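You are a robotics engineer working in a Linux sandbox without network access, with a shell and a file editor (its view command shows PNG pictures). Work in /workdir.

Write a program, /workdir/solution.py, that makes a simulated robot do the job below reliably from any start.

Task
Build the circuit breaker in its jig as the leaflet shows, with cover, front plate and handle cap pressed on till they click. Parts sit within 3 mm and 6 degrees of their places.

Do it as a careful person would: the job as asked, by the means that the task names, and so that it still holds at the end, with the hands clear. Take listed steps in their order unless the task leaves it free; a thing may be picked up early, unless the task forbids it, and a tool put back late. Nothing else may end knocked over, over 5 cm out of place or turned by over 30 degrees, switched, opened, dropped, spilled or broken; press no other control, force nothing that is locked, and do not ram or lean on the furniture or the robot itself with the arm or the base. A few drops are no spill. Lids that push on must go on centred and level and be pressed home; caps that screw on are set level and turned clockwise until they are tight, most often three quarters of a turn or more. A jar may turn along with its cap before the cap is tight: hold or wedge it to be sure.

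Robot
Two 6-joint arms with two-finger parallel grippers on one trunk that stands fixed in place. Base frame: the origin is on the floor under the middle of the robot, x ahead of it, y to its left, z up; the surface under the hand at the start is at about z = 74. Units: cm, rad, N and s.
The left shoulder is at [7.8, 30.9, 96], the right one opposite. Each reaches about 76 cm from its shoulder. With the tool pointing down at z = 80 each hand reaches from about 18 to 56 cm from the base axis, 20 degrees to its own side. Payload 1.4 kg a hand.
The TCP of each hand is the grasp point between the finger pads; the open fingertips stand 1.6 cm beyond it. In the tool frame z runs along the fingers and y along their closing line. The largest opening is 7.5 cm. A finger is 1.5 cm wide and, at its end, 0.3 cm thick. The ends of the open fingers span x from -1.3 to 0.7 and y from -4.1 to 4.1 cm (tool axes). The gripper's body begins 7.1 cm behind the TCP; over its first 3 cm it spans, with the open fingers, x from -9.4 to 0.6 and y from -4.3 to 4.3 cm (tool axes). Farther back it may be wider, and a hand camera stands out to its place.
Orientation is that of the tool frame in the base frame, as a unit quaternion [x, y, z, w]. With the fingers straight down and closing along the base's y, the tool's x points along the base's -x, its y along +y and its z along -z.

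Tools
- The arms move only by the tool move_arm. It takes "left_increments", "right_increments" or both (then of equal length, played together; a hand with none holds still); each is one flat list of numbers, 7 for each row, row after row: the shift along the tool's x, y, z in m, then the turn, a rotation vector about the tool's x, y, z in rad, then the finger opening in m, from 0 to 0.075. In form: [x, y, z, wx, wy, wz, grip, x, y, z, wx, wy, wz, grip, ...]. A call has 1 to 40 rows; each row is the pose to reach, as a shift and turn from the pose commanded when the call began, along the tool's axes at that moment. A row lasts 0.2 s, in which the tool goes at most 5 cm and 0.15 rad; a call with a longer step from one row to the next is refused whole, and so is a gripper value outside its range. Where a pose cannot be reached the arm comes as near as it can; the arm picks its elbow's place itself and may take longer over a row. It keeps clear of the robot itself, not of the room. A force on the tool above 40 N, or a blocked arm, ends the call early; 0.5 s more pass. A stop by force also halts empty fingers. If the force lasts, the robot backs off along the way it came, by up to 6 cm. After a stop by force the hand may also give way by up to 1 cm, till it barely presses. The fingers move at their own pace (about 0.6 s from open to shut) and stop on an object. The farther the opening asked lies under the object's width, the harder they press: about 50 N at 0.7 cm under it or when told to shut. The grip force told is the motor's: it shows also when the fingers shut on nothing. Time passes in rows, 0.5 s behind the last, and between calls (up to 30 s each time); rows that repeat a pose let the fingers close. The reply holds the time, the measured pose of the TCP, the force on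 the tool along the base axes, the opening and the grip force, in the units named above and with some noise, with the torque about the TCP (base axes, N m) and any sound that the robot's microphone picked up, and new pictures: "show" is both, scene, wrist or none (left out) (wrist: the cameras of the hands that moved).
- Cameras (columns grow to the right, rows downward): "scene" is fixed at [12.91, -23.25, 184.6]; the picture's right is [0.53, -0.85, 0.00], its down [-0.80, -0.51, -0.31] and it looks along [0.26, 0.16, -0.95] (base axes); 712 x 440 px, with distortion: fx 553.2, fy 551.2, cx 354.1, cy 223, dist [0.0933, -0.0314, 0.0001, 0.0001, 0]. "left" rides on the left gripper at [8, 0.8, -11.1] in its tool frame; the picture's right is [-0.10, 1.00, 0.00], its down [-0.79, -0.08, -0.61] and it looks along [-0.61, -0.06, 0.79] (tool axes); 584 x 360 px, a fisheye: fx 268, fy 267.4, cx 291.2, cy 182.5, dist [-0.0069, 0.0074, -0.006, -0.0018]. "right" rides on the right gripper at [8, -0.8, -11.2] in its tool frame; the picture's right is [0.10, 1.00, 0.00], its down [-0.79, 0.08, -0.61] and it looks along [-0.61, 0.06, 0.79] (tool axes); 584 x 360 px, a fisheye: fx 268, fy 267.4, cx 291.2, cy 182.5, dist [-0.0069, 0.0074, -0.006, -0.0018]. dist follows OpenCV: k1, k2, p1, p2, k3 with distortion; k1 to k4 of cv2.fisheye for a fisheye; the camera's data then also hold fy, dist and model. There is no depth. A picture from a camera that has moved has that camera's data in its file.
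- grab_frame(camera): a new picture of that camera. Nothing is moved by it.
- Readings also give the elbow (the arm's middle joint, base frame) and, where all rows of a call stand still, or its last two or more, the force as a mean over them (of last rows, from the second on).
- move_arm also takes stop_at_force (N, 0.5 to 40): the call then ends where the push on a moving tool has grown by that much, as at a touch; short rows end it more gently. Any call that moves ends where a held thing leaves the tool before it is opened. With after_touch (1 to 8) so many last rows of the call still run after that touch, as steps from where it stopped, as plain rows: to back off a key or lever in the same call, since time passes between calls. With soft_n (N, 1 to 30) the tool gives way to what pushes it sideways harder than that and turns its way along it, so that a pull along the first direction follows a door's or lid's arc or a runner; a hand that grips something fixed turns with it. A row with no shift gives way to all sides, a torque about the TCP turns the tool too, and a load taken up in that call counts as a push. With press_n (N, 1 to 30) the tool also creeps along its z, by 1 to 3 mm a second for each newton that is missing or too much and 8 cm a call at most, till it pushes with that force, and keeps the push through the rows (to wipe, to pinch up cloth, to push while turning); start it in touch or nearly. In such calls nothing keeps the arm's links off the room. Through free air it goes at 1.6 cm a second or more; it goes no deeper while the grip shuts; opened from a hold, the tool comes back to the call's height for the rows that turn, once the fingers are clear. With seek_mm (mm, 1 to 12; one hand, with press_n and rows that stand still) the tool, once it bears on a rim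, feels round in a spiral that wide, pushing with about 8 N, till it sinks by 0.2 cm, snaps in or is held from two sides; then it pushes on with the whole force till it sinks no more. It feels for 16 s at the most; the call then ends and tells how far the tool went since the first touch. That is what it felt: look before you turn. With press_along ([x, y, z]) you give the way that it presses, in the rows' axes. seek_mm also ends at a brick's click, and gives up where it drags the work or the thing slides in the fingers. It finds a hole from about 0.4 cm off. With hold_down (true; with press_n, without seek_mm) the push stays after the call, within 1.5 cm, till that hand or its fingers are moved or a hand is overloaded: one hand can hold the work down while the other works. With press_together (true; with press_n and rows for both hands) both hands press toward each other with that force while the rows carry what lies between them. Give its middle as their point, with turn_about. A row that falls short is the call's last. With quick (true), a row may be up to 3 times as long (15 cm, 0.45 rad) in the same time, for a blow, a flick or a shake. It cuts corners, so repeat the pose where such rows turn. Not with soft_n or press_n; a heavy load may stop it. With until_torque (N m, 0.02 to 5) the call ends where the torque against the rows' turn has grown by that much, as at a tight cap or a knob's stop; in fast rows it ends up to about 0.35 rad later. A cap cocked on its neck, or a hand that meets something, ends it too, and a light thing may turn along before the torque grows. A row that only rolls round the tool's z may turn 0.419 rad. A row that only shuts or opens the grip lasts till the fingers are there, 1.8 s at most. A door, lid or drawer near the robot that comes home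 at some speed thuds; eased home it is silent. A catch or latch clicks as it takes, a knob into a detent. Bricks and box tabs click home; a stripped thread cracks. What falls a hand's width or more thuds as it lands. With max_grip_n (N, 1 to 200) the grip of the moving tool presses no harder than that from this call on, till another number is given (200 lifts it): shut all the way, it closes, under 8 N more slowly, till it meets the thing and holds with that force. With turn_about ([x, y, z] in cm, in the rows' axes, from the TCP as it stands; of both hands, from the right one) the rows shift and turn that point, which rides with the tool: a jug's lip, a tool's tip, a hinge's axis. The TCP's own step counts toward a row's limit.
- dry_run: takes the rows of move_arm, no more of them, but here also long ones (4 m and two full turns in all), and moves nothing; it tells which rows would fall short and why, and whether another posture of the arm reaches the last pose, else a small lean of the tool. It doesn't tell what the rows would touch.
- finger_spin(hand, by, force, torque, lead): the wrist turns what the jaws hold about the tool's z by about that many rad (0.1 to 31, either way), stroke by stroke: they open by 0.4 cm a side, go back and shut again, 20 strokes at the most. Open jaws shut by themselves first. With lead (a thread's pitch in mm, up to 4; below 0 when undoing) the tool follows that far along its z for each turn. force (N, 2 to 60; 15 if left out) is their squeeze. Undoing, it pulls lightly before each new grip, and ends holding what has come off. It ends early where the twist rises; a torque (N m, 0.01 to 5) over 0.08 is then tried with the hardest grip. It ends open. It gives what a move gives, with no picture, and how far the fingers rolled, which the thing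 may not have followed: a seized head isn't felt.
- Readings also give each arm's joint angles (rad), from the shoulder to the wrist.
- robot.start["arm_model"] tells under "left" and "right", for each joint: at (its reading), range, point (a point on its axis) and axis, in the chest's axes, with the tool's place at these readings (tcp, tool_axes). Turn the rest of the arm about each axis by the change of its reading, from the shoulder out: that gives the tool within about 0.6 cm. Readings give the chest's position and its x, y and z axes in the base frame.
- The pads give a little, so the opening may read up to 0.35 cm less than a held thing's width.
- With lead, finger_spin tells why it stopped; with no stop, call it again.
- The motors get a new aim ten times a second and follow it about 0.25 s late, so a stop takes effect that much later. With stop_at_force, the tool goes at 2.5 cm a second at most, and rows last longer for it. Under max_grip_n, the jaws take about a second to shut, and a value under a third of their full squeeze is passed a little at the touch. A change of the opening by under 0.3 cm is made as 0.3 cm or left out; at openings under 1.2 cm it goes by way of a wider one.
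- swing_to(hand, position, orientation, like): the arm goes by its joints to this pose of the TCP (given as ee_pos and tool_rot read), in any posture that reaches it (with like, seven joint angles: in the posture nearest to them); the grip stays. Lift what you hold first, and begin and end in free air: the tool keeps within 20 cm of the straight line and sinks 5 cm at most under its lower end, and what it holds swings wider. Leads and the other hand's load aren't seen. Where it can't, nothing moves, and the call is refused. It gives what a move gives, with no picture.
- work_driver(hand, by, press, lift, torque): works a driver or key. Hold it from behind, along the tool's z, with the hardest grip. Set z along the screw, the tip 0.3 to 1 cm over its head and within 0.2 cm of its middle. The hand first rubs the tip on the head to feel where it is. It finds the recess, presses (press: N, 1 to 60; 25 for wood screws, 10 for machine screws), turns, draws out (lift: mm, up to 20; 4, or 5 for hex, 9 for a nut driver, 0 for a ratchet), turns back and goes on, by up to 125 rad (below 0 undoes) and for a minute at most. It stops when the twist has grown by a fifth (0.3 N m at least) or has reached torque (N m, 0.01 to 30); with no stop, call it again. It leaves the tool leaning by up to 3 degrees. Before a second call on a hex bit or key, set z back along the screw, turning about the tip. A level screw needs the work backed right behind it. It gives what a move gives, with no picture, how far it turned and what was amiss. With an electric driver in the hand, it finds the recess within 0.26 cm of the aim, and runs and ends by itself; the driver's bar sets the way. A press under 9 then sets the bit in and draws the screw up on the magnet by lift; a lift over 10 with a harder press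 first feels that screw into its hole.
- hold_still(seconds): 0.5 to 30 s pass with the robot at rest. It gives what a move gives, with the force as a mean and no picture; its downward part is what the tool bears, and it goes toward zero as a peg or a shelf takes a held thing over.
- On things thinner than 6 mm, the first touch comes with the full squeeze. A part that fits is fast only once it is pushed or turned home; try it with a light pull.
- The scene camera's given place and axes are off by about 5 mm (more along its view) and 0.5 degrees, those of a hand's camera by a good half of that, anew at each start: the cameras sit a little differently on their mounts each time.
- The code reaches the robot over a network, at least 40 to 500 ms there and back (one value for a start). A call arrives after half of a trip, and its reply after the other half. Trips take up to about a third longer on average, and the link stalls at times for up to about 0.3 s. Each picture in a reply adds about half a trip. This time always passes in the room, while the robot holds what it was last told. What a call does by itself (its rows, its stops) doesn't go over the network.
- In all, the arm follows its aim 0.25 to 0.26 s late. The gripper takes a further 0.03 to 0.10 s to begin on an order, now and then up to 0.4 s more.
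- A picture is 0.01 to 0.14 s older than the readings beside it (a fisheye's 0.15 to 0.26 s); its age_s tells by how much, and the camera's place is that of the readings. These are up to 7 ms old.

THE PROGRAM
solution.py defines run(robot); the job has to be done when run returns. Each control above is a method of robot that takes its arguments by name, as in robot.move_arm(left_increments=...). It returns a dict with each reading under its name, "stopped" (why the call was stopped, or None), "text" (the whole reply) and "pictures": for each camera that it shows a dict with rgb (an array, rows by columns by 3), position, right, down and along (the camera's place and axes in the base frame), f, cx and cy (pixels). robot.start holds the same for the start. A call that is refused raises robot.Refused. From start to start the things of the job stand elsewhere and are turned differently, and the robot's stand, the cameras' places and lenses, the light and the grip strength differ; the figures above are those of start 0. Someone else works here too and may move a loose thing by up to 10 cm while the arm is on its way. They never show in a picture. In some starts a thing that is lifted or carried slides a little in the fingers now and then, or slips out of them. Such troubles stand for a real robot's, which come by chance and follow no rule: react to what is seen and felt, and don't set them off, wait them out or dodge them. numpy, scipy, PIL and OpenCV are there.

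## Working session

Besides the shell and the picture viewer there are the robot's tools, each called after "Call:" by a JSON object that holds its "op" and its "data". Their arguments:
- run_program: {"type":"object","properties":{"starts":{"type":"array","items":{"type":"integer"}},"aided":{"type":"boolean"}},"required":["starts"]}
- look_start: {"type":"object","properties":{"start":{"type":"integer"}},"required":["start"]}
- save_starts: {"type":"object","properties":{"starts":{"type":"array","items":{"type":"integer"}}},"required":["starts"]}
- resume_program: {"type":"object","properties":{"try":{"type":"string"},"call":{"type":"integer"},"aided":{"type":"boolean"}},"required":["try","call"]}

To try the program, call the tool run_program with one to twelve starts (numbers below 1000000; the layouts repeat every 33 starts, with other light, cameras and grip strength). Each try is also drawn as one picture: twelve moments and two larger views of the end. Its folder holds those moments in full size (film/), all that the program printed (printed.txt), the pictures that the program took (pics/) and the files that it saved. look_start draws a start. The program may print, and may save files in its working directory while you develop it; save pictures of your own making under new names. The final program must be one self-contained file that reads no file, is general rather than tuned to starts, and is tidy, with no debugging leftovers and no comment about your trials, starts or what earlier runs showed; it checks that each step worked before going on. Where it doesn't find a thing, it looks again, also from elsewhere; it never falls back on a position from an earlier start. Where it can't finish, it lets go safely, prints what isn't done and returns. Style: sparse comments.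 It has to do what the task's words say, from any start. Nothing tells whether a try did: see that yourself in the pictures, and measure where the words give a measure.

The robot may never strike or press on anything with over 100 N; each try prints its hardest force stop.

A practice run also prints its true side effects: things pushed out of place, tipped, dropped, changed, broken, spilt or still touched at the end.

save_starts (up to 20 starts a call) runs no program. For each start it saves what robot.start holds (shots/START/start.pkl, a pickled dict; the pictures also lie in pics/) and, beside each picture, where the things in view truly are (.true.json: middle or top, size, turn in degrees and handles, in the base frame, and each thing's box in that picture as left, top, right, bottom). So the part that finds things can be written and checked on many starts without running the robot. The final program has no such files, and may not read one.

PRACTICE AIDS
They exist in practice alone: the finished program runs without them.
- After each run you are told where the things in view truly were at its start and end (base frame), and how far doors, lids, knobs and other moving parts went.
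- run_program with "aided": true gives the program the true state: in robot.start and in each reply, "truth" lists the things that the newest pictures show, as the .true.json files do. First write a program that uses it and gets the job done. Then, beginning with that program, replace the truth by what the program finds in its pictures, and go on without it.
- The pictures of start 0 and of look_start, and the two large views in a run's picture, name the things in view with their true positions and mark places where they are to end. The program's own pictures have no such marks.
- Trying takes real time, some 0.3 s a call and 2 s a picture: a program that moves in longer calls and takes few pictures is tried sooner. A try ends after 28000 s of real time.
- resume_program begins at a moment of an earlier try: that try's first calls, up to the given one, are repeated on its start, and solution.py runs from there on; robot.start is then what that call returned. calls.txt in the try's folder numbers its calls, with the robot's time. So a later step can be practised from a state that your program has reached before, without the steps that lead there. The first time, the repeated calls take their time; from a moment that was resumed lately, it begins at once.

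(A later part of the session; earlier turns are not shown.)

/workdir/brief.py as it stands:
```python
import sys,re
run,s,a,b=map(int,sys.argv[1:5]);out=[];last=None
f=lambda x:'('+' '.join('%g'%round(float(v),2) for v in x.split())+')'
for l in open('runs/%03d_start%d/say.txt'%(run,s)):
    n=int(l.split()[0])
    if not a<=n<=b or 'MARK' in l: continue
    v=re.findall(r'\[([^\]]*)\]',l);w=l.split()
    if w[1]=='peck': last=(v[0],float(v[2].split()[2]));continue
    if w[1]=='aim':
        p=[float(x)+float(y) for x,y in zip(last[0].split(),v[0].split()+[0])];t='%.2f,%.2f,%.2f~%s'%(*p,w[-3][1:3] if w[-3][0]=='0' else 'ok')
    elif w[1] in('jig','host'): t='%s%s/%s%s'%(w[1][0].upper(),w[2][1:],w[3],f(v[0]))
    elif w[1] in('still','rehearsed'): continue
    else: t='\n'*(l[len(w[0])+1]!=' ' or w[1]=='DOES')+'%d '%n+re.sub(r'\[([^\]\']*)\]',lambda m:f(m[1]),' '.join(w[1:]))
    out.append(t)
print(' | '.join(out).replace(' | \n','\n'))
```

View /workdir/v/a.png

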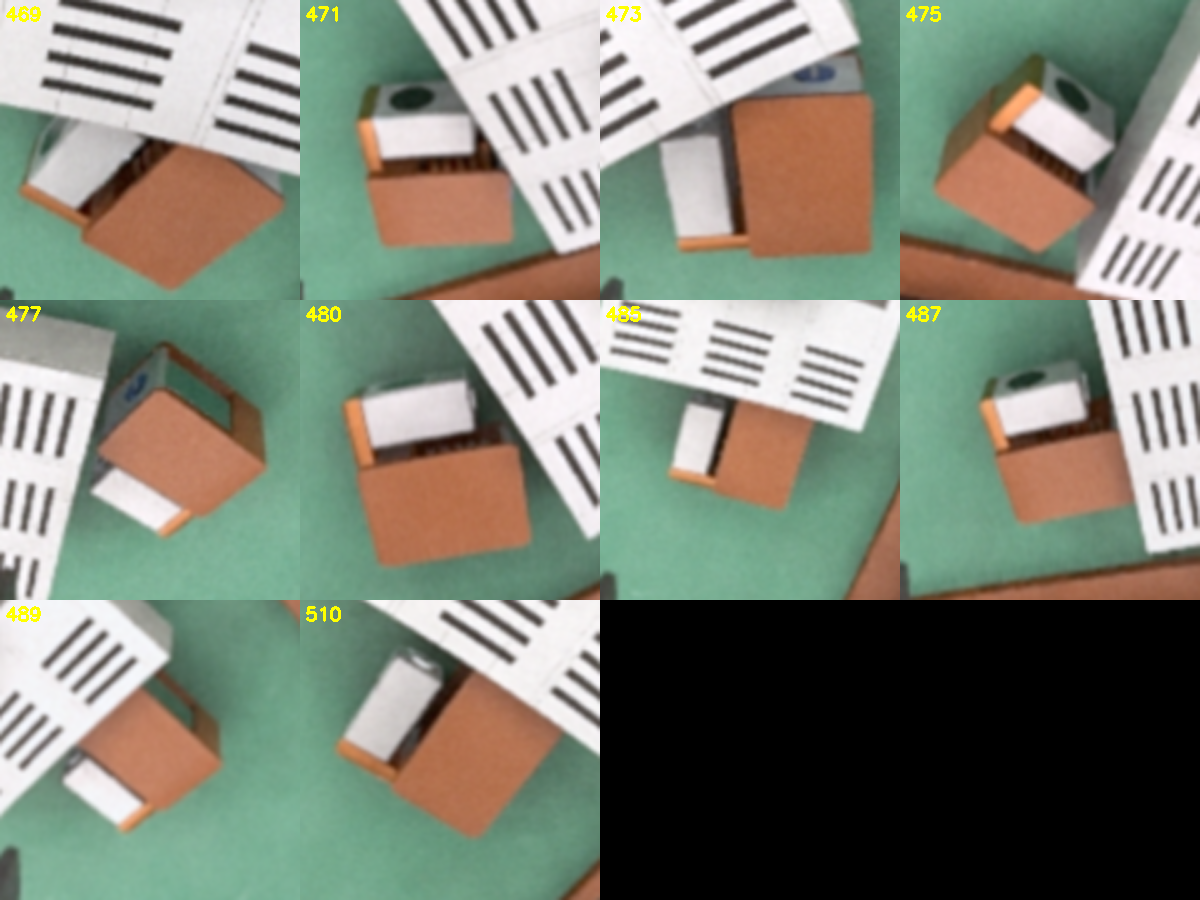

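```bash
cd /workdir && python3 brief.py 28 131 30 280 | cut -c1-900; echo; python3 brief.py 28 116 40 125 | cut -c1-700
```

```text
40 fixed contact (41.5 -2.5 74) fixe (40 -3) Rx0/0>(41 -3)=9.4 | 44 sight 1.01+0.85 (0.11 -0.23 0.43) 0.7 | 44 solved (0.04 0.05 -0.03) (0.05 0.08 0) | 45 at (-0 -0.01 0.01) (0.09 -0.11 0.27) (-0.2 0.4 0.5) | 46 grip 1.42 of 1.48 | 47 held 0.89 (-0.26 -0.13 -0.09) (0.09 -0.32 0.02) bias 0.39 | 51 down (0.04 -0.08 -0.1) (-1.7 -0.5 3.2)
54 fixed contact (5.16 0 1.31) fixe (42 -3) Ry45/45d0.2=8.0 | 57 sight 0.73+0.84 (-0.12 0.12 0.58) -0.4 | 57 solved (0.04 0.04 -0.24) (0.13 0.15 0) | 58 at (0.05 -0.07 0.01) (0.1 0.19 0.17) (-0.8 0.9 0.5) | 59 grip 1.94 of 2.00 | 60 held 0.74 (-0.02 -0.02 -0.52) (-0.01 0.06 0.31) bias 0.07 | J.70/734(0.01 -0.14 -0.07) | J.69/665(-0.02 -0.35 -0.27) | 66 side 0.63 (-0.1 -0 0.07) (-0 -0.32 -0)
66 TROUBLE the fixed contact sits badly in the fingers | 71 down (0.03 0.22 0.4) (-2.5 -0.6 4.3)
74 fixed contact (5.16 0 1.31) fixe (48 10) Ry40/40d0.2=8.2 | 77 sight 0.90+0.76 (0.05 -0.03 0.38) 0.3 | 77 solved (0.03 -0.01 -0.05) (0.15 0.05 0) | 78 at (-0.15 -0.17 0.08) (0.07 -0.23 0.21) (0 0.2 0.8) | 79 grip 1.94 of 2.00 | 80 held 0.81 (0.01 0.01 -0.44) (0.01 -0.08 0.71) bias 0.15 | J.73/722(-0.01 -0.4 0.09) | J.70/665(0.01 -0.29 -0.2) | 87 side 0.79 (0.13 0 -0.04) (-0 -0.31 -0)
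87 TROUBLE the fixed contact sits badly in the fingers | 92 down (0.19 0.21 0.27) (-1.4 0 2.6)
95 fixed contact (5.16 0 1.31) fixe (48 10) Ry45/45d0.2=8.6 | 99 sight 0.86+0.88 (-0.19 -0.24 0.27) -0.2 | 99 solved (0.03 -0.02 -0.04) (0.15 0.05 0) | 100 at (-0.23 0.02 -0.12) (-0.08 -0.66 -0.04) (-0.3 -0.2 0.6) | 101 grip 1.91 of 2.00 | 102 held 0.76 (-0.02 -0.02 -0.4) (0.04 -0.08 0.5) bias 0.05 | J.72/713(0.08 -0.03 -0.1) | J.69/663(-0.01 -0.25 -0.23) | 109 side 0.76 (0.01 0 0.04) (-0 -0.1 0)
109 TROUBLE the fixed contact sits badly in the fingers | 114 down (0.21 -0.09 0.34) (-4 -1.4 6.4)
117 fixed contact (5.16 0 1.31) fixe (42 -3) Ry40/40d0.2=8.8 | 120 sight 0.69+0.81 (-0.07 -0.03 0.32) 0.6 | 120 solved (0.03 0.03 -0.02) (0.15 0.04 0) | 121 at (-0 -0.2 -0.07) (0.03 -0.22 0.04) (-0.5 -0.5 0.1) | 122 grip 1.94 of 2.00 | 123 held 0.85 (-0.03 0.02 -0.46) (0 -0.13 0.74) bias 0.15 | J.76/733(0 -0.3 0.09) | J.71/664(-0 -0.22 -0.2) | 129 side 0.65 (0.14 0 -0.06) (-0 -0.13 0) | 0.03,0.10,0.52~.3 | J.66/757(-0 -0.18 0.02) | 0.12,0.03,0.47~.3 | 0.15,0.01,0.62~.1 | 0.37,0.32,2.46~.0 | J.72/731(-0.07 -0.35 0.05) | 0.14,0.04,0.52~.2 | -0.00,0.00,0.60~.5 | 147 end (-0.04 -0.3 0.66) | J.73/790(-0.04 -0.11 0.14) | 151 sits 0.81 110 | 151 off (0.08 -0.03 0.09) (0.36 0.33 0.09) misfit 1.9 | J.73/810(-0.03 -0.1 0.13)
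151 fixed contact (5.16 3.4 1.31) fixe (53 37) Ly45/45d0.2=10.3 | 155 sight 0.89+0.70 (-0.23 -0.18 0.4) -0.2 | 155 solved (0 -0.03 -0.06) (0.11 -0.06 0) | 156 at (0.11 0 0.06) (-0.04 0.35 0.02) (0.5 0.2 1.4) | 157 grip 1.91 of 2.00 | 158 held 0.77 (-0 0.01 -0.41) (0.06 -0.18 0.38) bias 0.07 | J.72/636(-0.15 0.07 0.04) | J.80/551(0.05 0.49 -0.35) | 165 side 0.79 (-0.25 -0 -0.07) (0 -0.29 0)
165 TROUBLE the fixed contact sits badly in the fingers | 170 down (0.21 0.01 0.17) (-2.8 0.2 4.8)
173 fixed contact (5.16 3.4 1.31) fixe (49 12) Ly45/45d0.2=10.8 | 177 sight 0.74+0.77 (0.09 -0.04 0.34) 0.1 | 177 solved (-0.04 0.03 -0.02) (0.17 0.02 0) | 178 at (-0.03 -0.01 -0.07) (0.03 -0.07 0.08) (-0.1 0.5 0.8) | 179 grip 1.91 of 2.00 | 180 held 0.73 (-0 0.02 -0.42) (-0.04 -0.25 -0.15) bias 0.07 | J.71/620(-0.11 0.05 0.05) | J.80/551(0.03 0.47 -0.35) | 186 side 0.76 (-0.08 -0 -0.06) (-0 -0.32 0) | 0.05,0.01,0.42~.6 | J.67/676(-0.16 0.11 -0) | 0.13,-0.03,0.46~.3 | 0.14,-0.07,0.47~.2 | 0.08,-0.02,0.43~.5 | J.70/679(-0.16 0.09 -0.02) | 0.17,-0.03,0.48~.2 | 0.17,-0.08,0.45~.2 | 0.15,-0.04,0.47~.2 | J.68/676(-0.14 0.09 -0) | 0.16,-0.05,0.47~.2 | 0.09,-0.03,0.47~.4 | 0.07,-0.06,0.49~.4 | J.67/684(-0.1 0.08 -0.01) | 0.09,-0.02,0.48~.4 | 0.05,-0.05,0.47~.4 | 0.20,-0.06,0.46~.1 | J.67/678(-0.11 0.07 0) | 0.12,-0.03,0.45~.4 | 0.02,-0.03,0.47~.5 | 236 end (-0.1 0.05 0.47) | J.69/649(0.05 0.17 
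240 fixed contact (44 11 74) fixe (45 16) Ly0/0>(44 11)=8.8 | 244 sight 0.78+0.72 (-0.23 -0.18 0.23) 0.4 | 244 solved (0.04 0 0.01) (0.06 0 0) | 245 at (-0.15 -0.3 -0.06) (0.51 -0.11 -0.11) (-0.5 0.1 1.2) | 246 at (0.01 0.03 -0.02) (0.31 -0.28 -0.1) (-0.1 0.3 0.4) | 247 grip 1.91 of 2.00 | 248 held 0.88 (-0.1 -0.01 0.04) (-0 0.14 -0.08) bias 0.20 | 252 down (0.05 -0 -0.03) (0.7 -1 3.7)
255 fixed contact (5.16 -3.4 1.31) fixe (44 11) Ry40/40d0.2=7.3 | 260 sight 0.93+0.85 (-0.03 -0.16 0.28) 0.2 | 260 solved (0 0 -0.01) (0.02 0.1 0) | 261 at (0.18 -0.03 0.07) (0.38 -0.14 -0.08) (1.5 0.2 1.1) | 262 grip 1.91 of 2.00 | 263 held 0.83 (-0.07 0 -0.36) (-0.02 -0.33 -0.03) bias 0.12 | J.72/681(0.1 0.11 -0.11) | J.83/572(-0.07 -0.14 -0.17) | 269 side 0.69 (-0.02 0 0.04) (-0 -0.36 -0)
269 TROUBLE the fixed contact sits badly in the fingers | 274 down (0.03 0.04 0.34) (-2.6 -2.2 8)
277 fixed contact (5.16 -3.4 1.31) fixe (41 0) Ry40/40d0.2=7.9 | 280 sight 0.92+0.84 (0.02 -0.08 0.27) -0.2 | 280 solved (-0 -0.01 0) (0.04 0.08 0)


40 fixed contact (5.16 0 1.31) fixe (30 -7) Rx20/20=2.1 | 44 sight 1.30+0.80 (-0.26 0 0.68) -0.7 | 44 solved (0.1 0.05 -0.02) (0.12 0.05 0) | 45 at (-0.04 0.02 0.01) (-0.11 -0.28 -0.08) (-0.4 0.9 1.4) | 46 grip 1.40 of 1.48 | 47 held 0.80 (-0.01 -0.12 -0.13) (0.04 0.12 0.15) bias 0.46 | J.80/1262(0.11 0.04 0.07) | -0.14,-0.04,-0.14~.9 | 54 end (-0.02 0 -0.07) | J.80/1405(0.04 0.18 0.21) | 58 sits 0.93 100 | 58 off (-0 -0.1 -0.14) (-0.45 -0.17 -0.19) misfit 1.1 | J.80/1397(0.04 0.19 0.2)
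58 fixed contact (5.16 3.4 1.31) fixe (44 8) Rx35/35=3.1 | 61 sight 1.12+0.86 (-0.01 -0.42 0.3) -0.5 | 61 solved (0.01 0.07 -0.02) (0.07 0.1 0) | 62 at (-0.06 0.02 0.01) (-0.07 -0.12 -0) (-0.2 0.3 0.7) | 63 grip 1.40 of 1.48 | 64 held 0.79 (0.02 -0.01 -0.36) (-0.02 -0.1 0.05) bias 0.15 | J.80/856(0.12 -0.16 -0.12)
67 TROUBLE the fixed contact sits badly in the fingers | 71 down (-0.12 0.08 0.23) (-0.9 -1.1 4.2)
74 fixed contact (5.16 3.4 1.31) fixe (43 9) Lx20/20=3.1 | 78 sight 1.34+0.67 (-0.35 -0.12 0.45) 0.2 | 78 solved (0.12 0 0.01) (0.14 0 0) | 79 at (0.03 -0.01 -0.04) (-0.05 0.09 -0.06) (0 1.1 -0.2) | 80 grip 1.40 of 1.48 | 81 held 0.81 (0.02 0.09 -0.09) (-0.02 0.08 -0.27) bias 0.39 | J.86/1293(-0.07 -0.27 -0.03) | -0.05,-0.04,0.09~.9 | 88 end (-0.12 -0.32 0.06) | J.84/1425(0.04 -0.18 0.04) | 92 sits 0.94 108 | 92 off (-0.01 0.09 -0.24) (0.28 0.05 -0.06) misfit 1.3 | J.83/1419(0.03 -0.18 0.06)
92 fixed contact (5.16 -3.4 1.31) fixe (61 -1) Rx40/40=4.6 | 96 sight 1.00+0.76 (-0.34 -0.25 0.31) -0.8 | 96 solved (-0.01 0.03 -0.01) (0.13 -0 0) | 97 at (-0.17 0.12 -0.11) (-0.28 -0.26 0.31) (2.2 2 0.3) | 98 grip 1.40 of 1.48 | 99 held 0.71 (0.13 -0.02 -0.47) (0.03 0.13 -0.26) bias 0.06 | J.79/860(0.05 -0.08 -0.05) | 103 hand 0.70 (-0.04 0 0.07) (0.03 -0.41 -0.14) moved 0.02
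103 TROUBLE the fixed contact sits badly in the fingers | 107 down (-0.01 0.12 0.4) (-2.9 -2.7 5.7)
110 fixed contact (5.16 -3.4 1.31) fixe (43 9) Rx20/20=2.1 | 114 sight 1.18+0.83 (0.08 0.07 0.27) 0.3 | 114 solved (-0 0.03 -0.01) (-0.01 0.03 0) | 115 at (-0.19 0.03 -0.08) (-0.2 -0.47 -0.04) (0.4 0.4 0.9) | 116 grip 1.40 of 1.48 | 117 held 0.84 (0.01 0.02 -0.11) (-0.02 -0.05 0.11) bias 0.26 | J.79/1004(0.09 -0.05 -0.16) | -0.02,0.08,0.09~.9 | 124 end (0.08 0.03 -0.06)
```

```bash
cd /workdir && ls && wc -l src/*.py && diff -rq src src_028; ls runs | tail -15
```

```text
an1.py
ba.py
brief.py
build.sh
cal37.pkl
crops.py
dev.py
devlog.py
e1.py
ed.py
fake.py
fit2.py
fit3.py
fit4.py
fit5.py
fit6.py
fit7.py
fit_finger.pkl
fitfinger.py
fitpart.py
fk2.py
fkfit.py
fuse1.py
fuse2.py
geo.py
jigm.py
old
only.py
p1.py
p2.py
p3.py
partm.py
pics
py
redo.py
runs
shots
shrink.py
sight.pkl
slam0.py
solution.py
src
src_016
src_017
src_018
src_020
src_021
src_023
src_025
src_026
src_028
start0
stat_end.py
stat_sight.py
stats1.py
stock
stress.py
swell.pkl
t1.py
t10.py
t11.py
t12.py
t13.py
t14.py
t15.py
t16.py
t17.py
t18.py
t19.py
t2.py
t20.py
t21.py
t22.py
t23.py
t24.py
t25.py
t26.py
t27.py
t28.pkl
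t28.py
t29.pkl
t29.py
t3.py
t30.pkl
t30.py
t31.py
t31.txt
t4.py
t40.py
t41.py
t42.py
t43.py
t44.py
t45.py
t46.py
t47.py
t48.py
t49.py
t5.py
t6.py
t7.py
t8.py
t9.py
tones.py
v
x1.py
x2.py
x3.py
x4.py
x5.py
xlib.py
   110 src/a_base.py
   124 src/b_shape.py
   158 src/c_parts.py
   197 src/d_view.py
    80 src/e_chain.py
   188 src/f_arm.py
    82 src/g_relief.py
   177 src/h_world.py
   320 src/i_find.py
   373 src/j_plan.py
   451 src/k_close.py
   402 src/l_work.py
  2662 total
026_start7
026_start9
027_start13
028_start113
028_start114
028_start115
028_start116
028_start117
028_start118
028_start119
028_start120
028_start121
028_start122
028_start123
028_start131
```

```bash
cd /workdir && cat src/j_plan.py
```

```text
# ---------------------------------------------------------------- planning a move

PAD = np.array([(x, 0, z) for z in np.arange(1.58, -0.8, -0.1) for x in np.arange(0.55, finger_at(z)[1], -0.1)])
LEANS = [*range(-180, 180, 10), -45, -35, 35, 45]
SPREADS = (0.3, 0.9, 1.5, 2.2)
BENCH = pose((50, 0, TABLE + 20))
DICE = np.random.default_rng(0)


class Grasps:
    """The ways to hold a kind of part: the tool's poses in the part's frame, before and after the fingers shut.

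    Askew they reach farther: as they shut they turn the part into line, or tilt a barrier in its slot.
    """

    def __init__(self, kind, askew, rest):
        found, self.kind = [], kind
        for n, (axes, reluctance, *bounds) in enumerate(kind.holds):
            lo, hi = np.reshape(bounds, (3, 2)).T
            for axis, lean, flip in itertools.product(map('xyz'.index, axes), LEANS, (0, 180)):
                tool = turn(EZ, 90 * (axis == 0)) @ turn(EX, 90 * (axis == 2)) @ turn(EY, lean) @ DOWN @ turn(EZ, flip)
                ticks = [np.linspace(a, b, 2 * int((b - a) / 1.2) + 3) for a, b in zip(lo, hi)]
                ticks[2], ticks[axis] = np.arange(hi[2] - 0.1, lo[2], -0.2), [(lo[axis] + hi[axis]) / 2]
                tips = np.array(list(itertools.product(*ticks)))
                tools = shifted(np.tile(tool, (len(tips), 1, 1)), tips - 1.63 * tool[:3, 2])
                pads = apply(tools, PAD)
                on = ((pads > lo) & (pads < hi)).all(2)
                area = on.sum(1) * 0.01 + 1e-9
                middle = (pads * on[..., None]).sum(1) * 0.01 / area[:, None]
                cost = reluctance + 1.2 / area + 0.3 * np.linalg.norm((middle - kind.balance)[:, :2], axis=1)
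                width, across = (hi - lo)[[axis, 1 - axis]]
                span = width + min(across, 3) * abs(np.sin(np.radians(askew)))
                for i in np.flatnonzero((area > 0.7) & (on[:, -len(PAD) // 8:].mean(1) < 0.2)):
                    about, pivot = (EX, pose(EZ * 0.75)) if kind is BARRIER else (kind.rests[rest][2, :3], pose(middle[i]))
                    slanted = pivot @ turn(about, askew) @ inv(pivot) @ tools[i]
                    found.append((slanted, tools[i], width, span, cost[i] + abs(askew) / 10, hash((n, axis, lean, flip))))
        self.poses, self.shut, self.width, self.span, self.cost, self.family = map(np.array, zip(*found))

    @functools.lru_cache(None)
    def lying(self, rest):
        """How much wider than the part the fingers may open round it as it lies (0: they don't fit), and the gap under them."""
        place = BENCH @ self.kind.rests[rest]
        relief, tools, (spread, gap) = Relief([(self.kind.shape, place, 0)]), place @ self.poses, np.zeros((2, len(self.cost)))
        i = np.flatnonzero((tools[:, 2, 2] < -0.3) & (np.abs(tools[:, 2, 1]) < 0.2))
        gap[i] = relief.gap(tools[i], np.minimum(self.span[i] + SPREADS[0] + 0.2, OPEN))
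        i = np.flatnonzero(gap > 0.2)
        for more in SPREADS[1:]:
            i = i[relief.gap(tools[i], np.minimum(self.span[i] + more + 0.2, OPEN)) > 0.2]
            spread[i] = more
        return spread, gap

    def usable(self, rest):
        return self.lying(rest)[0] > 0

    def fitting(self, place, relief, i):
        """For the grasps i of a part that lies there: the cost of how tight it is, and the opening to come with."""
        tools, (own, gap) = place @ self.poses[i], self.lying(rest_of(self.kind, place))
        spread, left = np.zeros(len(i)), np.flatnonzero(own[i] > 0)
        for more in SPREADS:
            left = left[(own[i[left]] >= more) & (relief.gap(tools[left], np.minimum(self.span[i[left]] + more, OPEN)) > 0.2)]
            spread[left] = more
        cost = np.where(spread > 0.5, 0.5 / np.maximum(spread, 0.5) ** 2, np.inf) + 2 * np.maximum(0.6 - gap[i], 0)
        return cost, np.minimum(self.span[i] + spread, OPEN)

    def leaders(self, cost, each=1):
        """The cheapest grasps of each family."""
        order = np.argsort(cost)[:np.isfinite(cost).sum()]
        return np.array([i for f in np.unique(self.family[order]) for i in order[self.family[order] == f][:each]], int)


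class Makeshifts(Grasps):
    """Grasps for a part that has fallen."""

    def __init__(self, kind, poses, shut, width, span, cost, family):
        self.kind, self.poses, self.shut, self.family = kind, poses, shut, family
        self.width, self.span, self.cost = (values + np.zeros(len(poses)) for values in (width, span, cost))

    def lying(self, rest):
        return np.full(len(self.poses), SPREADS[-1]), np.ones(len(self.poses))


class Pinches(Makeshifts):
    """The ways to take up a barrier that lies flat: by its edges, with the fingertips on the table."""

    def __init__(self):
        ways = itertools.product((0.7, 1.3), (-90, 90), range(-45, 46, 15), (0, 180))
        poses = np.array([pose(EZ * z) @ turn(EX, side + lean) @ turn(EZ, 90) @ DOWN @ turn(EZ, flip) @ pose(EZ * -1.5)
                          for z, side, lean, flip in ways])
        super().__init__(BARRIER, np.vstack([poses, CAPSIZE @ poses]), np.vstack([poses, poses]), 5.5, 5.5, 0, np.arange(2 * len(poses)))

    def fitting(self, place, relief, i):
        cost, opening = super().fitting(shifted(place, EZ * 0.6), relief, i)
        return np.where((abs(place[2, 0]) < 0.35) & ((place @ self.poses[i])[:, 2, 2] < -0.6), cost, np.inf), opening


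class Clutches(Makeshifts):
    """Rough holds from above on a part in whatever attitude: good enough to carry it to the open table."""

    def __init__(self, thing):
        points = apply(thing.place, np.vstack([DICE.dirichlet([0.2] * len(v), 300) @ v for v in thing.kind.shape.solids]))
        balance, found = pose(apply(thing.place, thing.kind.balance)), []
        for yaw, lean, x, z in itertools.product(range(0, 360, 10), range(-45, 46, 15), (-1.4, -0.7, 0, 0.7, 1.4), (-2.6, -1.9, -1.2, -0.5)):
            tool = balance @ turn(EZ, yaw) @ turn(EY, lean) @ DOWN @ pose((x, 0, z))
            own = apply(inv(tool), points)
            own = own[(own[:, 0] > finger_at(own[:, 2])[1] - 0.2) & (own[:, 0] < 0.8) & (own[:, 2] < 1.8)]
            pads = own[(own[:, 0] < 0.5) & (own[:, 2] < 1.2) & (own[:, 2] > -1)]
            if len(pads) > 10 and np.ptp(own[:, 1]) < OPEN - 0.8:
                low, high = own[:, 1].min(), own[:, 1].max()
                aside = pads[pads[:, 1].argmin()] - pads[pads[:, 1].argmax()]
                cost = 1.3 * (high - low) + aside[1] + np.hypot(x, z + 0.7) / 2 + DICE.random() / 3
                found.append((tool @ pose(EY * (low + high) / 2), high - low, cost, yaw * 100 + lean))
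        tools, span, cost, family = map(np.array, zip(*found))
        super().__init__(thing.kind, inv(thing.place) @ tools, inv(thing.place) @ tools, 0.6, span, cost, family)


known_grasps, PINCHES = functools.lru_cache(None)(Grasps), Pinches()


def grasps_of(kind):
    return known_grasps(kind, 0, 0)


def ways_to_take(thing, askew):
    """The grasps for a part as it lies. If it leans, the fingers come level and right it as they shut."""
    if has_fallen(thing):
        return PINCHES
    ways = known_grasps(thing.kind, askew, rest_of(thing.kind, thing.place) if askew else 0)
    if not (thing.host and thing.home):
        pads = thing.place @ ways.poses @ pose(EZ * 0.8)
        closing, rise = pads[:, :3, 1], pads[:, 2:3, 1]
        swing = np.cross(EZ, closing) * np.tan(np.where(abs(rise) < 0.6, rise, 0))
        pads[:, :3, :3] = Rotation.from_rotvec(swing).as_matrix() @ pads[:, :3, :3]
        ways, lying = copy.copy(ways), ways.lying
        ways.poses, ways.lying = inv(thing.place) @ pads @ pose(EZ * -0.8), lying
    return ways


def is_stray(thing):
    return thing.kind is BARRIER and not thing.host


def has_fallen(thing):
    return is_stray(thing) and (abs(thing.place[2, 1]) > 0.5 or thing.place[2, 2] < -0.5)


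def rest_of(kind, place):
    return int(np.argmax([rest[2, :3] @ place[2, :3] for rest in kind.rests]))


def strain(arm, tools, rise, fussy=1.0):
    """What it costs to work at these poses and up to that far over them. A stretched arm is unsteady."""
    low, high, lean = arm.aim(tools), arm.aim(shifted(tools, EZ * rise)), tilt(tools @ DOWN)
    room = np.minimum(arm.chain.room(low), arm.chain.room(high))
    awkward = (lean / 45) ** 2 + (lean / 60) ** 6 + 8 * np.maximum(0.8 - np.minimum(low, high)[..., 2], 0) ** 2
    return np.where(room > 0.03, fussy * awkward + 0.03 / np.maximum(room, 0.03), np.inf)


class Plan:
    """One move of a part with one hand: to its seat (goal in the jig, with a drop), to the table or to the other hand (onward)."""

    def __init__(self, cost, thing, arm=None, grasps=None, i=0, opening=0, goal=None, drop=None, onward=None):
        self.cost, self.thing, self.arm, self.opening = cost, thing, arm, opening
        self.goal, self.drop, self.onward = goal, drop, onward
        if grasps:
            self.grasp, self.shut, self.width, self.span = grasps.poses[i], grasps.shut[i], grasps.width[i], grasps.span[i]
            self.grasps, self.family = grasps, grasps.family[i]

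    def shun(self):
        self.grasps.cost[self.grasps.family == self.family] += 0.6


def cheapest(plans):
    return min(plans, key=lambda plan: plan.cost)


def seatings(world, kind, seat):
    """For each arm and each way round: (arm, goal, cost of each grasp, how far each must let the part drop)."""
    grasps, relief, found = grasps_of(kind), world.relief(), []
    for goal, arm in itertools.product(seat @ np.array(kind.turns), world.arms):
        tools = world.jig.place @ goal @ grasps.poses
        cost, drop = np.full((2, len(tools)), np.inf)
        i = np.flatnonzero(grasps.usable(0))
        cost[i] = grasps.cost[i] + strain(arm, tools[i], kind.gates[0, 0] + 3, 5 if kind.clicks else 2)
        i = i[np.isfinite(cost[i])]
        drop[i] = np.maximum(0.15 - relief.holding(tools[i], grasps.width[i]), 0)
        cost[drop > kind.drop + 0.15] = np.inf
        i = np.flatnonzero(np.isfinite(cost))
        worst = np.minimum(*[relief.holding(tools[i] @ pose(EX * s), grasps.width[i]) for s in (-0.25, 0.25)])
        cost[i] += 2 * np.clip(0.4 - worst - kind.drop, 0, 0.6) + drop[i] + 12 * np.maximum(drop[i] - kind.drop, 0)
        found.append((arm, goal, cost, drop))
    return found


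def takings(world, thing, grasps, relief):
    """The cost of each grasp for each arm where the thing lies, and the openings."""
    i = np.flatnonzero(grasps.usable(rest_of(thing.kind, thing.place)))
    cost, opening = np.full((2, len(grasps.cost)), np.inf), np.zeros(len(grasps.cost))
    cost[:, i] = [strain(arm, thing.place @ grasps.poses[i], 2.5) for arm in world.arms]
    i = np.flatnonzero(np.isfinite(cost).any(0))
    tight, opening[i] = grasps.fitting(thing.place, relief, i)
    cost[:, i] += tight
    return dict(zip(world.arms, cost)), opening


def direct(world, thing, seated, askew=0):
    if has_fallen(thing):
        return Plan(np.inf, thing)
    grasps, plans = ways_to_take(thing, askew), []
    taken, opening = takings(world, thing, grasps, world.relief([thing]))
    for arm, goal, cost, drop in seated:
        i = np.argmin(cost + taken[arm])
        plans.append(Plan(cost[i] + taken[arm][i] + abs(askew) / 5, thing, arm, grasps, i, opening[i], goal, drop[i]))
    return cheapest(plans)


def free_spots(world, kind, relief):
    bare = relief.over(GROUND[..., None, :], relief.fine) >= 0
    clear = np.minimum(cv2.distanceTransform(bare.astype(np.uint8), cv2.DIST_L2, 3) * CELL, world.inland - 1)
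    x, y, _ = np.moveaxis(GROUND, -1, 0)
    merit = np.minimum(clear - norm(np.ptp(kind.shape.points, axis=0)[:2]) / 2, 4) - np.hypot(x - 40, y / 2) / 50
    merit[(x < 25) | (x > 58) | (np.abs(y) > 45)], spots = -9, []
    while len(spots) < 16 and merit.max() > 0.6:
        spots.append(GROUND.reshape(-1, 3)[merit.argmax()])
        merit[np.linalg.norm(GROUND - spots[-1], axis=2) < 8] = -9
    return spots


def relay(world, thing, seated=(), rest=0, askew=0, skip=()):
    """The best move to a free spot on the table; with seated, the first of the two that bring the part to its seat.

    With no rest, the part is clutched as it lies and left to settle by itself.
    """
    kind, relief = thing.kind, world.relief([thing, *skip])
    if rest is None:
        grasps, lying = Clutches(thing), pose(r=thing.place[:3, :3])
    else:
        grasps, lying = ways_to_take(thing, askew), kind.rests[rest]
    taken, opening = takings(world, thing, grasps, relief)
    over = np.cross(lying[:3, :3] @ thing.place[2, :3], EZ)  # a part that is turned over is left to fall the last bit
    tipped = pose(r=rot(over * 0.25)) @ lying
    tipped = shifted(tipped, EZ * (0.8 * (rest is None) - apply(tipped, kind.shape.points)[:, 2].min()))
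    spots = np.array([shifted(turn(EZ, a), spot) @ pose(-apply(lying, kind.shape.centre) * (1, 1, 0))
                      for spot in free_spots(world, kind, relief) for a in range(0, 360, 15)]).reshape(-1, 4, 4)

    def legs(ways, options, posture, each):
        found = [(arm, ways.leaders(np.where(ways.usable(rest), cost, np.inf), each), cost) for arm, cost in options]
        return [(arm, ways, posture, i, cost[i] + strain(arm, spots[:, None] @ posture @ ways.shut[i], 2.5))
                for arm, i, cost in found if len(i)]

    def checked(found, k):
        results = []
        for arm, ways, posture, i, cost in found:
            few = np.argsort(cost[k])[:8]
            total = cost[k, few] + ways.fitting(spots[k] @ posture, relief, i[few])[0]
            results.append((total.min(), arm, i[few[total.argmin()]]))
        return min(results, key=lambda r: r[0])

    best = Plan(np.inf, thing)
    first = len(spots) and legs(grasps, [(arm, cost + grasps.cost) for arm, cost in taken.items()], tipped, 2)
    second = first and legs(grasps_of(kind), [(arm, cost) for arm, _, cost, _ in seated], lying, 1)
    if not first or seated and not second:
        return best
    far = np.linalg.norm(spots[:, :3, 3] - thing.place[:3, 3], axis=1)
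    extra = 1 + (far / 100 if seated else DICE.random(len(spots)) + 9 * (far < 8))
    bound = extra + 0.5 * np.min([leg[-1].min(1) for leg in first], 0) + np.min([leg[-1].min(1) for leg in second] or [0], 0)
    for k in np.argsort(bound)[:60]:
        if bound[k] < best.cost:
            cost, arm, i = checked(first, k)
            total = extra[k] + 0.5 * cost + (checked(second, k)[0] if seated else 0)
            if total < best.cost:
                best = Plan(total, thing, arm, grasps, i, opening[i], spots[k] @ tipped)
    return best


def detour(world, thing, seated, askew):
    """A move to a spot from where the part can be brought to its seat in two more; else one that rights it a little."""
    kind, best = thing.kind, Plan(np.inf, thing)
    rests = [k for k in np.argsort([-rest[2, 2] for rest in kind.rests]) if kind.rests[k][2, 2] > thing.place[2, 2] - 0.1]
    for rest in rests:
        for _ in range(6):
            plan = relay(world, thing, rest=rest, askew=askew)
            if np.isinf(plan.cost):
                break
            onward = relay(world, Thing(kind, plan.goal), seated, skip=[thing]).cost
            plan.cost += min(onward, 20 - 3 * kind.rests[rest][2, 2] - norm((plan.goal - thing.place)[2, :3]))
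            best = cheapest([best, plan])
            if best.cost < 6:
                return best
    return best


def extent(tools, opening, way):
    """How far along that way the hand takes up room at each of these poses."""
    own = way @ tools[:, :3, :3]
    return tools[:, :3, 3] @ way + np.maximum((own @ HAND_POINTS.T).max(1) + 1.2, (own @ finger_points(opening).T).max(1) + 0.5)


def passing(world, thing, askew, taker, goal, cost, drop):
    """The best move of a barrier to the other hand, with a plane between the two hands."""
    giver, relief, best, flat = world.other(taker), world.relief([thing]), Plan(np.inf, thing), has_fallen(thing)
    first, second = ways_to_take(thing, askew), grasps_of(BARRIER)
    taken, opening = takings(world, thing, first, relief)
    i, j = np.flatnonzero(np.isfinite(taken[giver])), np.flatnonzero(np.isfinite(cost))
    meetings = list(itertools.product((30, 38, 46), (-7, 0, 7), range(-90, 91, 30) if flat else (-25, 0, 25)))
    for bearing in range(0, 360, 90) if len(i) and len(j) else ():
        ways = [(turn(EZ, bearing) @ turn(EY, -rise))[:3, 0] for rise in (0, 8, 16, 30, 40, 45)]
        ends = np.array([extent(first.shut[i], opening[i].max(), way) for way in ways]) - 0.8 * flat
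        begins = np.array([-extent(second.poses[j], 2.5, -way) for way in ways])
        borders = np.arange(-2, 7, 0.2)[:, None, None]
        for x, y, yaw in meetings if (ends.min(1) < begins.max(1)).any() else ():
            place = pose((x, y, TABLE + 13)) @ turn(EZ, yaw - bearing - 90 * np.sign(giver.chain.base[1]))
            offered = place @ first.shut[i]
            giving = (first.cost + taken[giver])[i] + strain(giver, offered, 1, 0.2)
            giving[relief.over(apply(offered, HAND_POINTS[::3]), relief.wide) < 2] = np.inf
            giving = np.where(ends < borders, giving, np.inf).reshape(-1, len(i))
            taking = np.where(begins > borders, cost[j] + strain(taker, place @ second.poses[j], 6, 0.3), np.inf).reshape(-1, len(j))
            totals = 2 + abs(yaw) / 100 + giving.min(1) + taking.min(1)
            k = totals.argmin()
            if totals[k] < best.cost:
                a, b = i[giving[k].argmin()], j[taking[k].argmin()]
                onward = Plan(0, thing, taker, second, b, 2.5, goal, drop[b])
                best = Plan(totals[k], thing, giver, first, a, opening[a], place, onward=onward)
    return best


def by_stages(world, things, seated, best):
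    """Tries the ways over other spots on the table, and moving a neighbour away, while the best plan is poor."""
    for askew, enough in ((0, 3.2), (15, 7), (-15, 7), (30, 12), (-30, 12)):
        if best.cost > enough:
            best = cheapest([best] + [relay(world, thing, seated, 0, askew) for thing in things])
    for thing in things:
        for askew, enough in ((0, 7), (15, 30), (-15, 30), (30, 30), (-30, 30)):
            if best.cost > enough:
                best = cheapest([best, detour(world, thing, seated, askew)])
        others = [t for t in world.loose() if t is not thing and norm(t.middle - thing.middle) < 20]
        for other in sorted(others, key=lambda t: norm(t.middle - thing.middle)):
            if np.isinf(best.cost) and any(np.isfinite(relay(world, thing, seated, 0, a, [other]).cost) for a in (0, 15, -15)):
                best = relay(world, other, rest=rest_of(other.kind, other.place))
    return best


def by_hands(world, things, seated, best, seat):
    """A barrier changes hands in the air, or comes over from the slot beside its seat. If it has fallen askew, it is laid flat."""
    for askew, enough in ((0, 7), (4, 13), (-4, 13), (7, 20), (-7, 20)):
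        if best.cost > enough:
            best = cheapest([best] + [direct(world, thing, seated, askew) for thing in things])
        if best.cost > enough:
            best = cheapest([best] + [passing(world, thing, askew, *seating) for thing in things for seating in seated])
    for thing in filter(is_stray, things):
        if np.isinf(best.cost) and not has_fallen(thing):
            best = relay(world, thing, seated)
        for way in sorted(thing.place @ BARRIER.twins, key=lambda t: t[2, 2] + 0.1 * DICE.random()):
            if np.isinf(best.cost):
                thing.local, thing.astray = way, True
                best = relay(world, thing, rest=int(np.argmax([rest[2, 1] * way[2, 1] for rest in BARRIER.rests])))
    beside = world.occupant(BARRIER, shifted(seat, EY * POLE))
    return direct(world, beside, seated) if beside and np.isinf(best.cost) else best


def plan_move(world, things, seat):
    """The next move that brings one of these parts nearer to the seat."""
    seated = seatings(world, things[0].kind, seat)
    if not np.isfinite([cost for _, _, cost, _ in seated]).any():
        raise Trouble('its place cannot be reached')
    best = cheapest(direct(world, thing, seated) for thing in things)
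    best = by_hands(world, things, seated, best, seat) if things[0].kind is BARRIER else by_stages(world, things, seated, best)
    if np.isinf(best.cost):
        best = cheapest([best] + [relay(world, thing, rest=None) for thing in things if not thing.host])
    if np.isinf(best.cost):
        raise Trouble('it cannot be taken hold of where it lies', things[0].middle)
    return best
```

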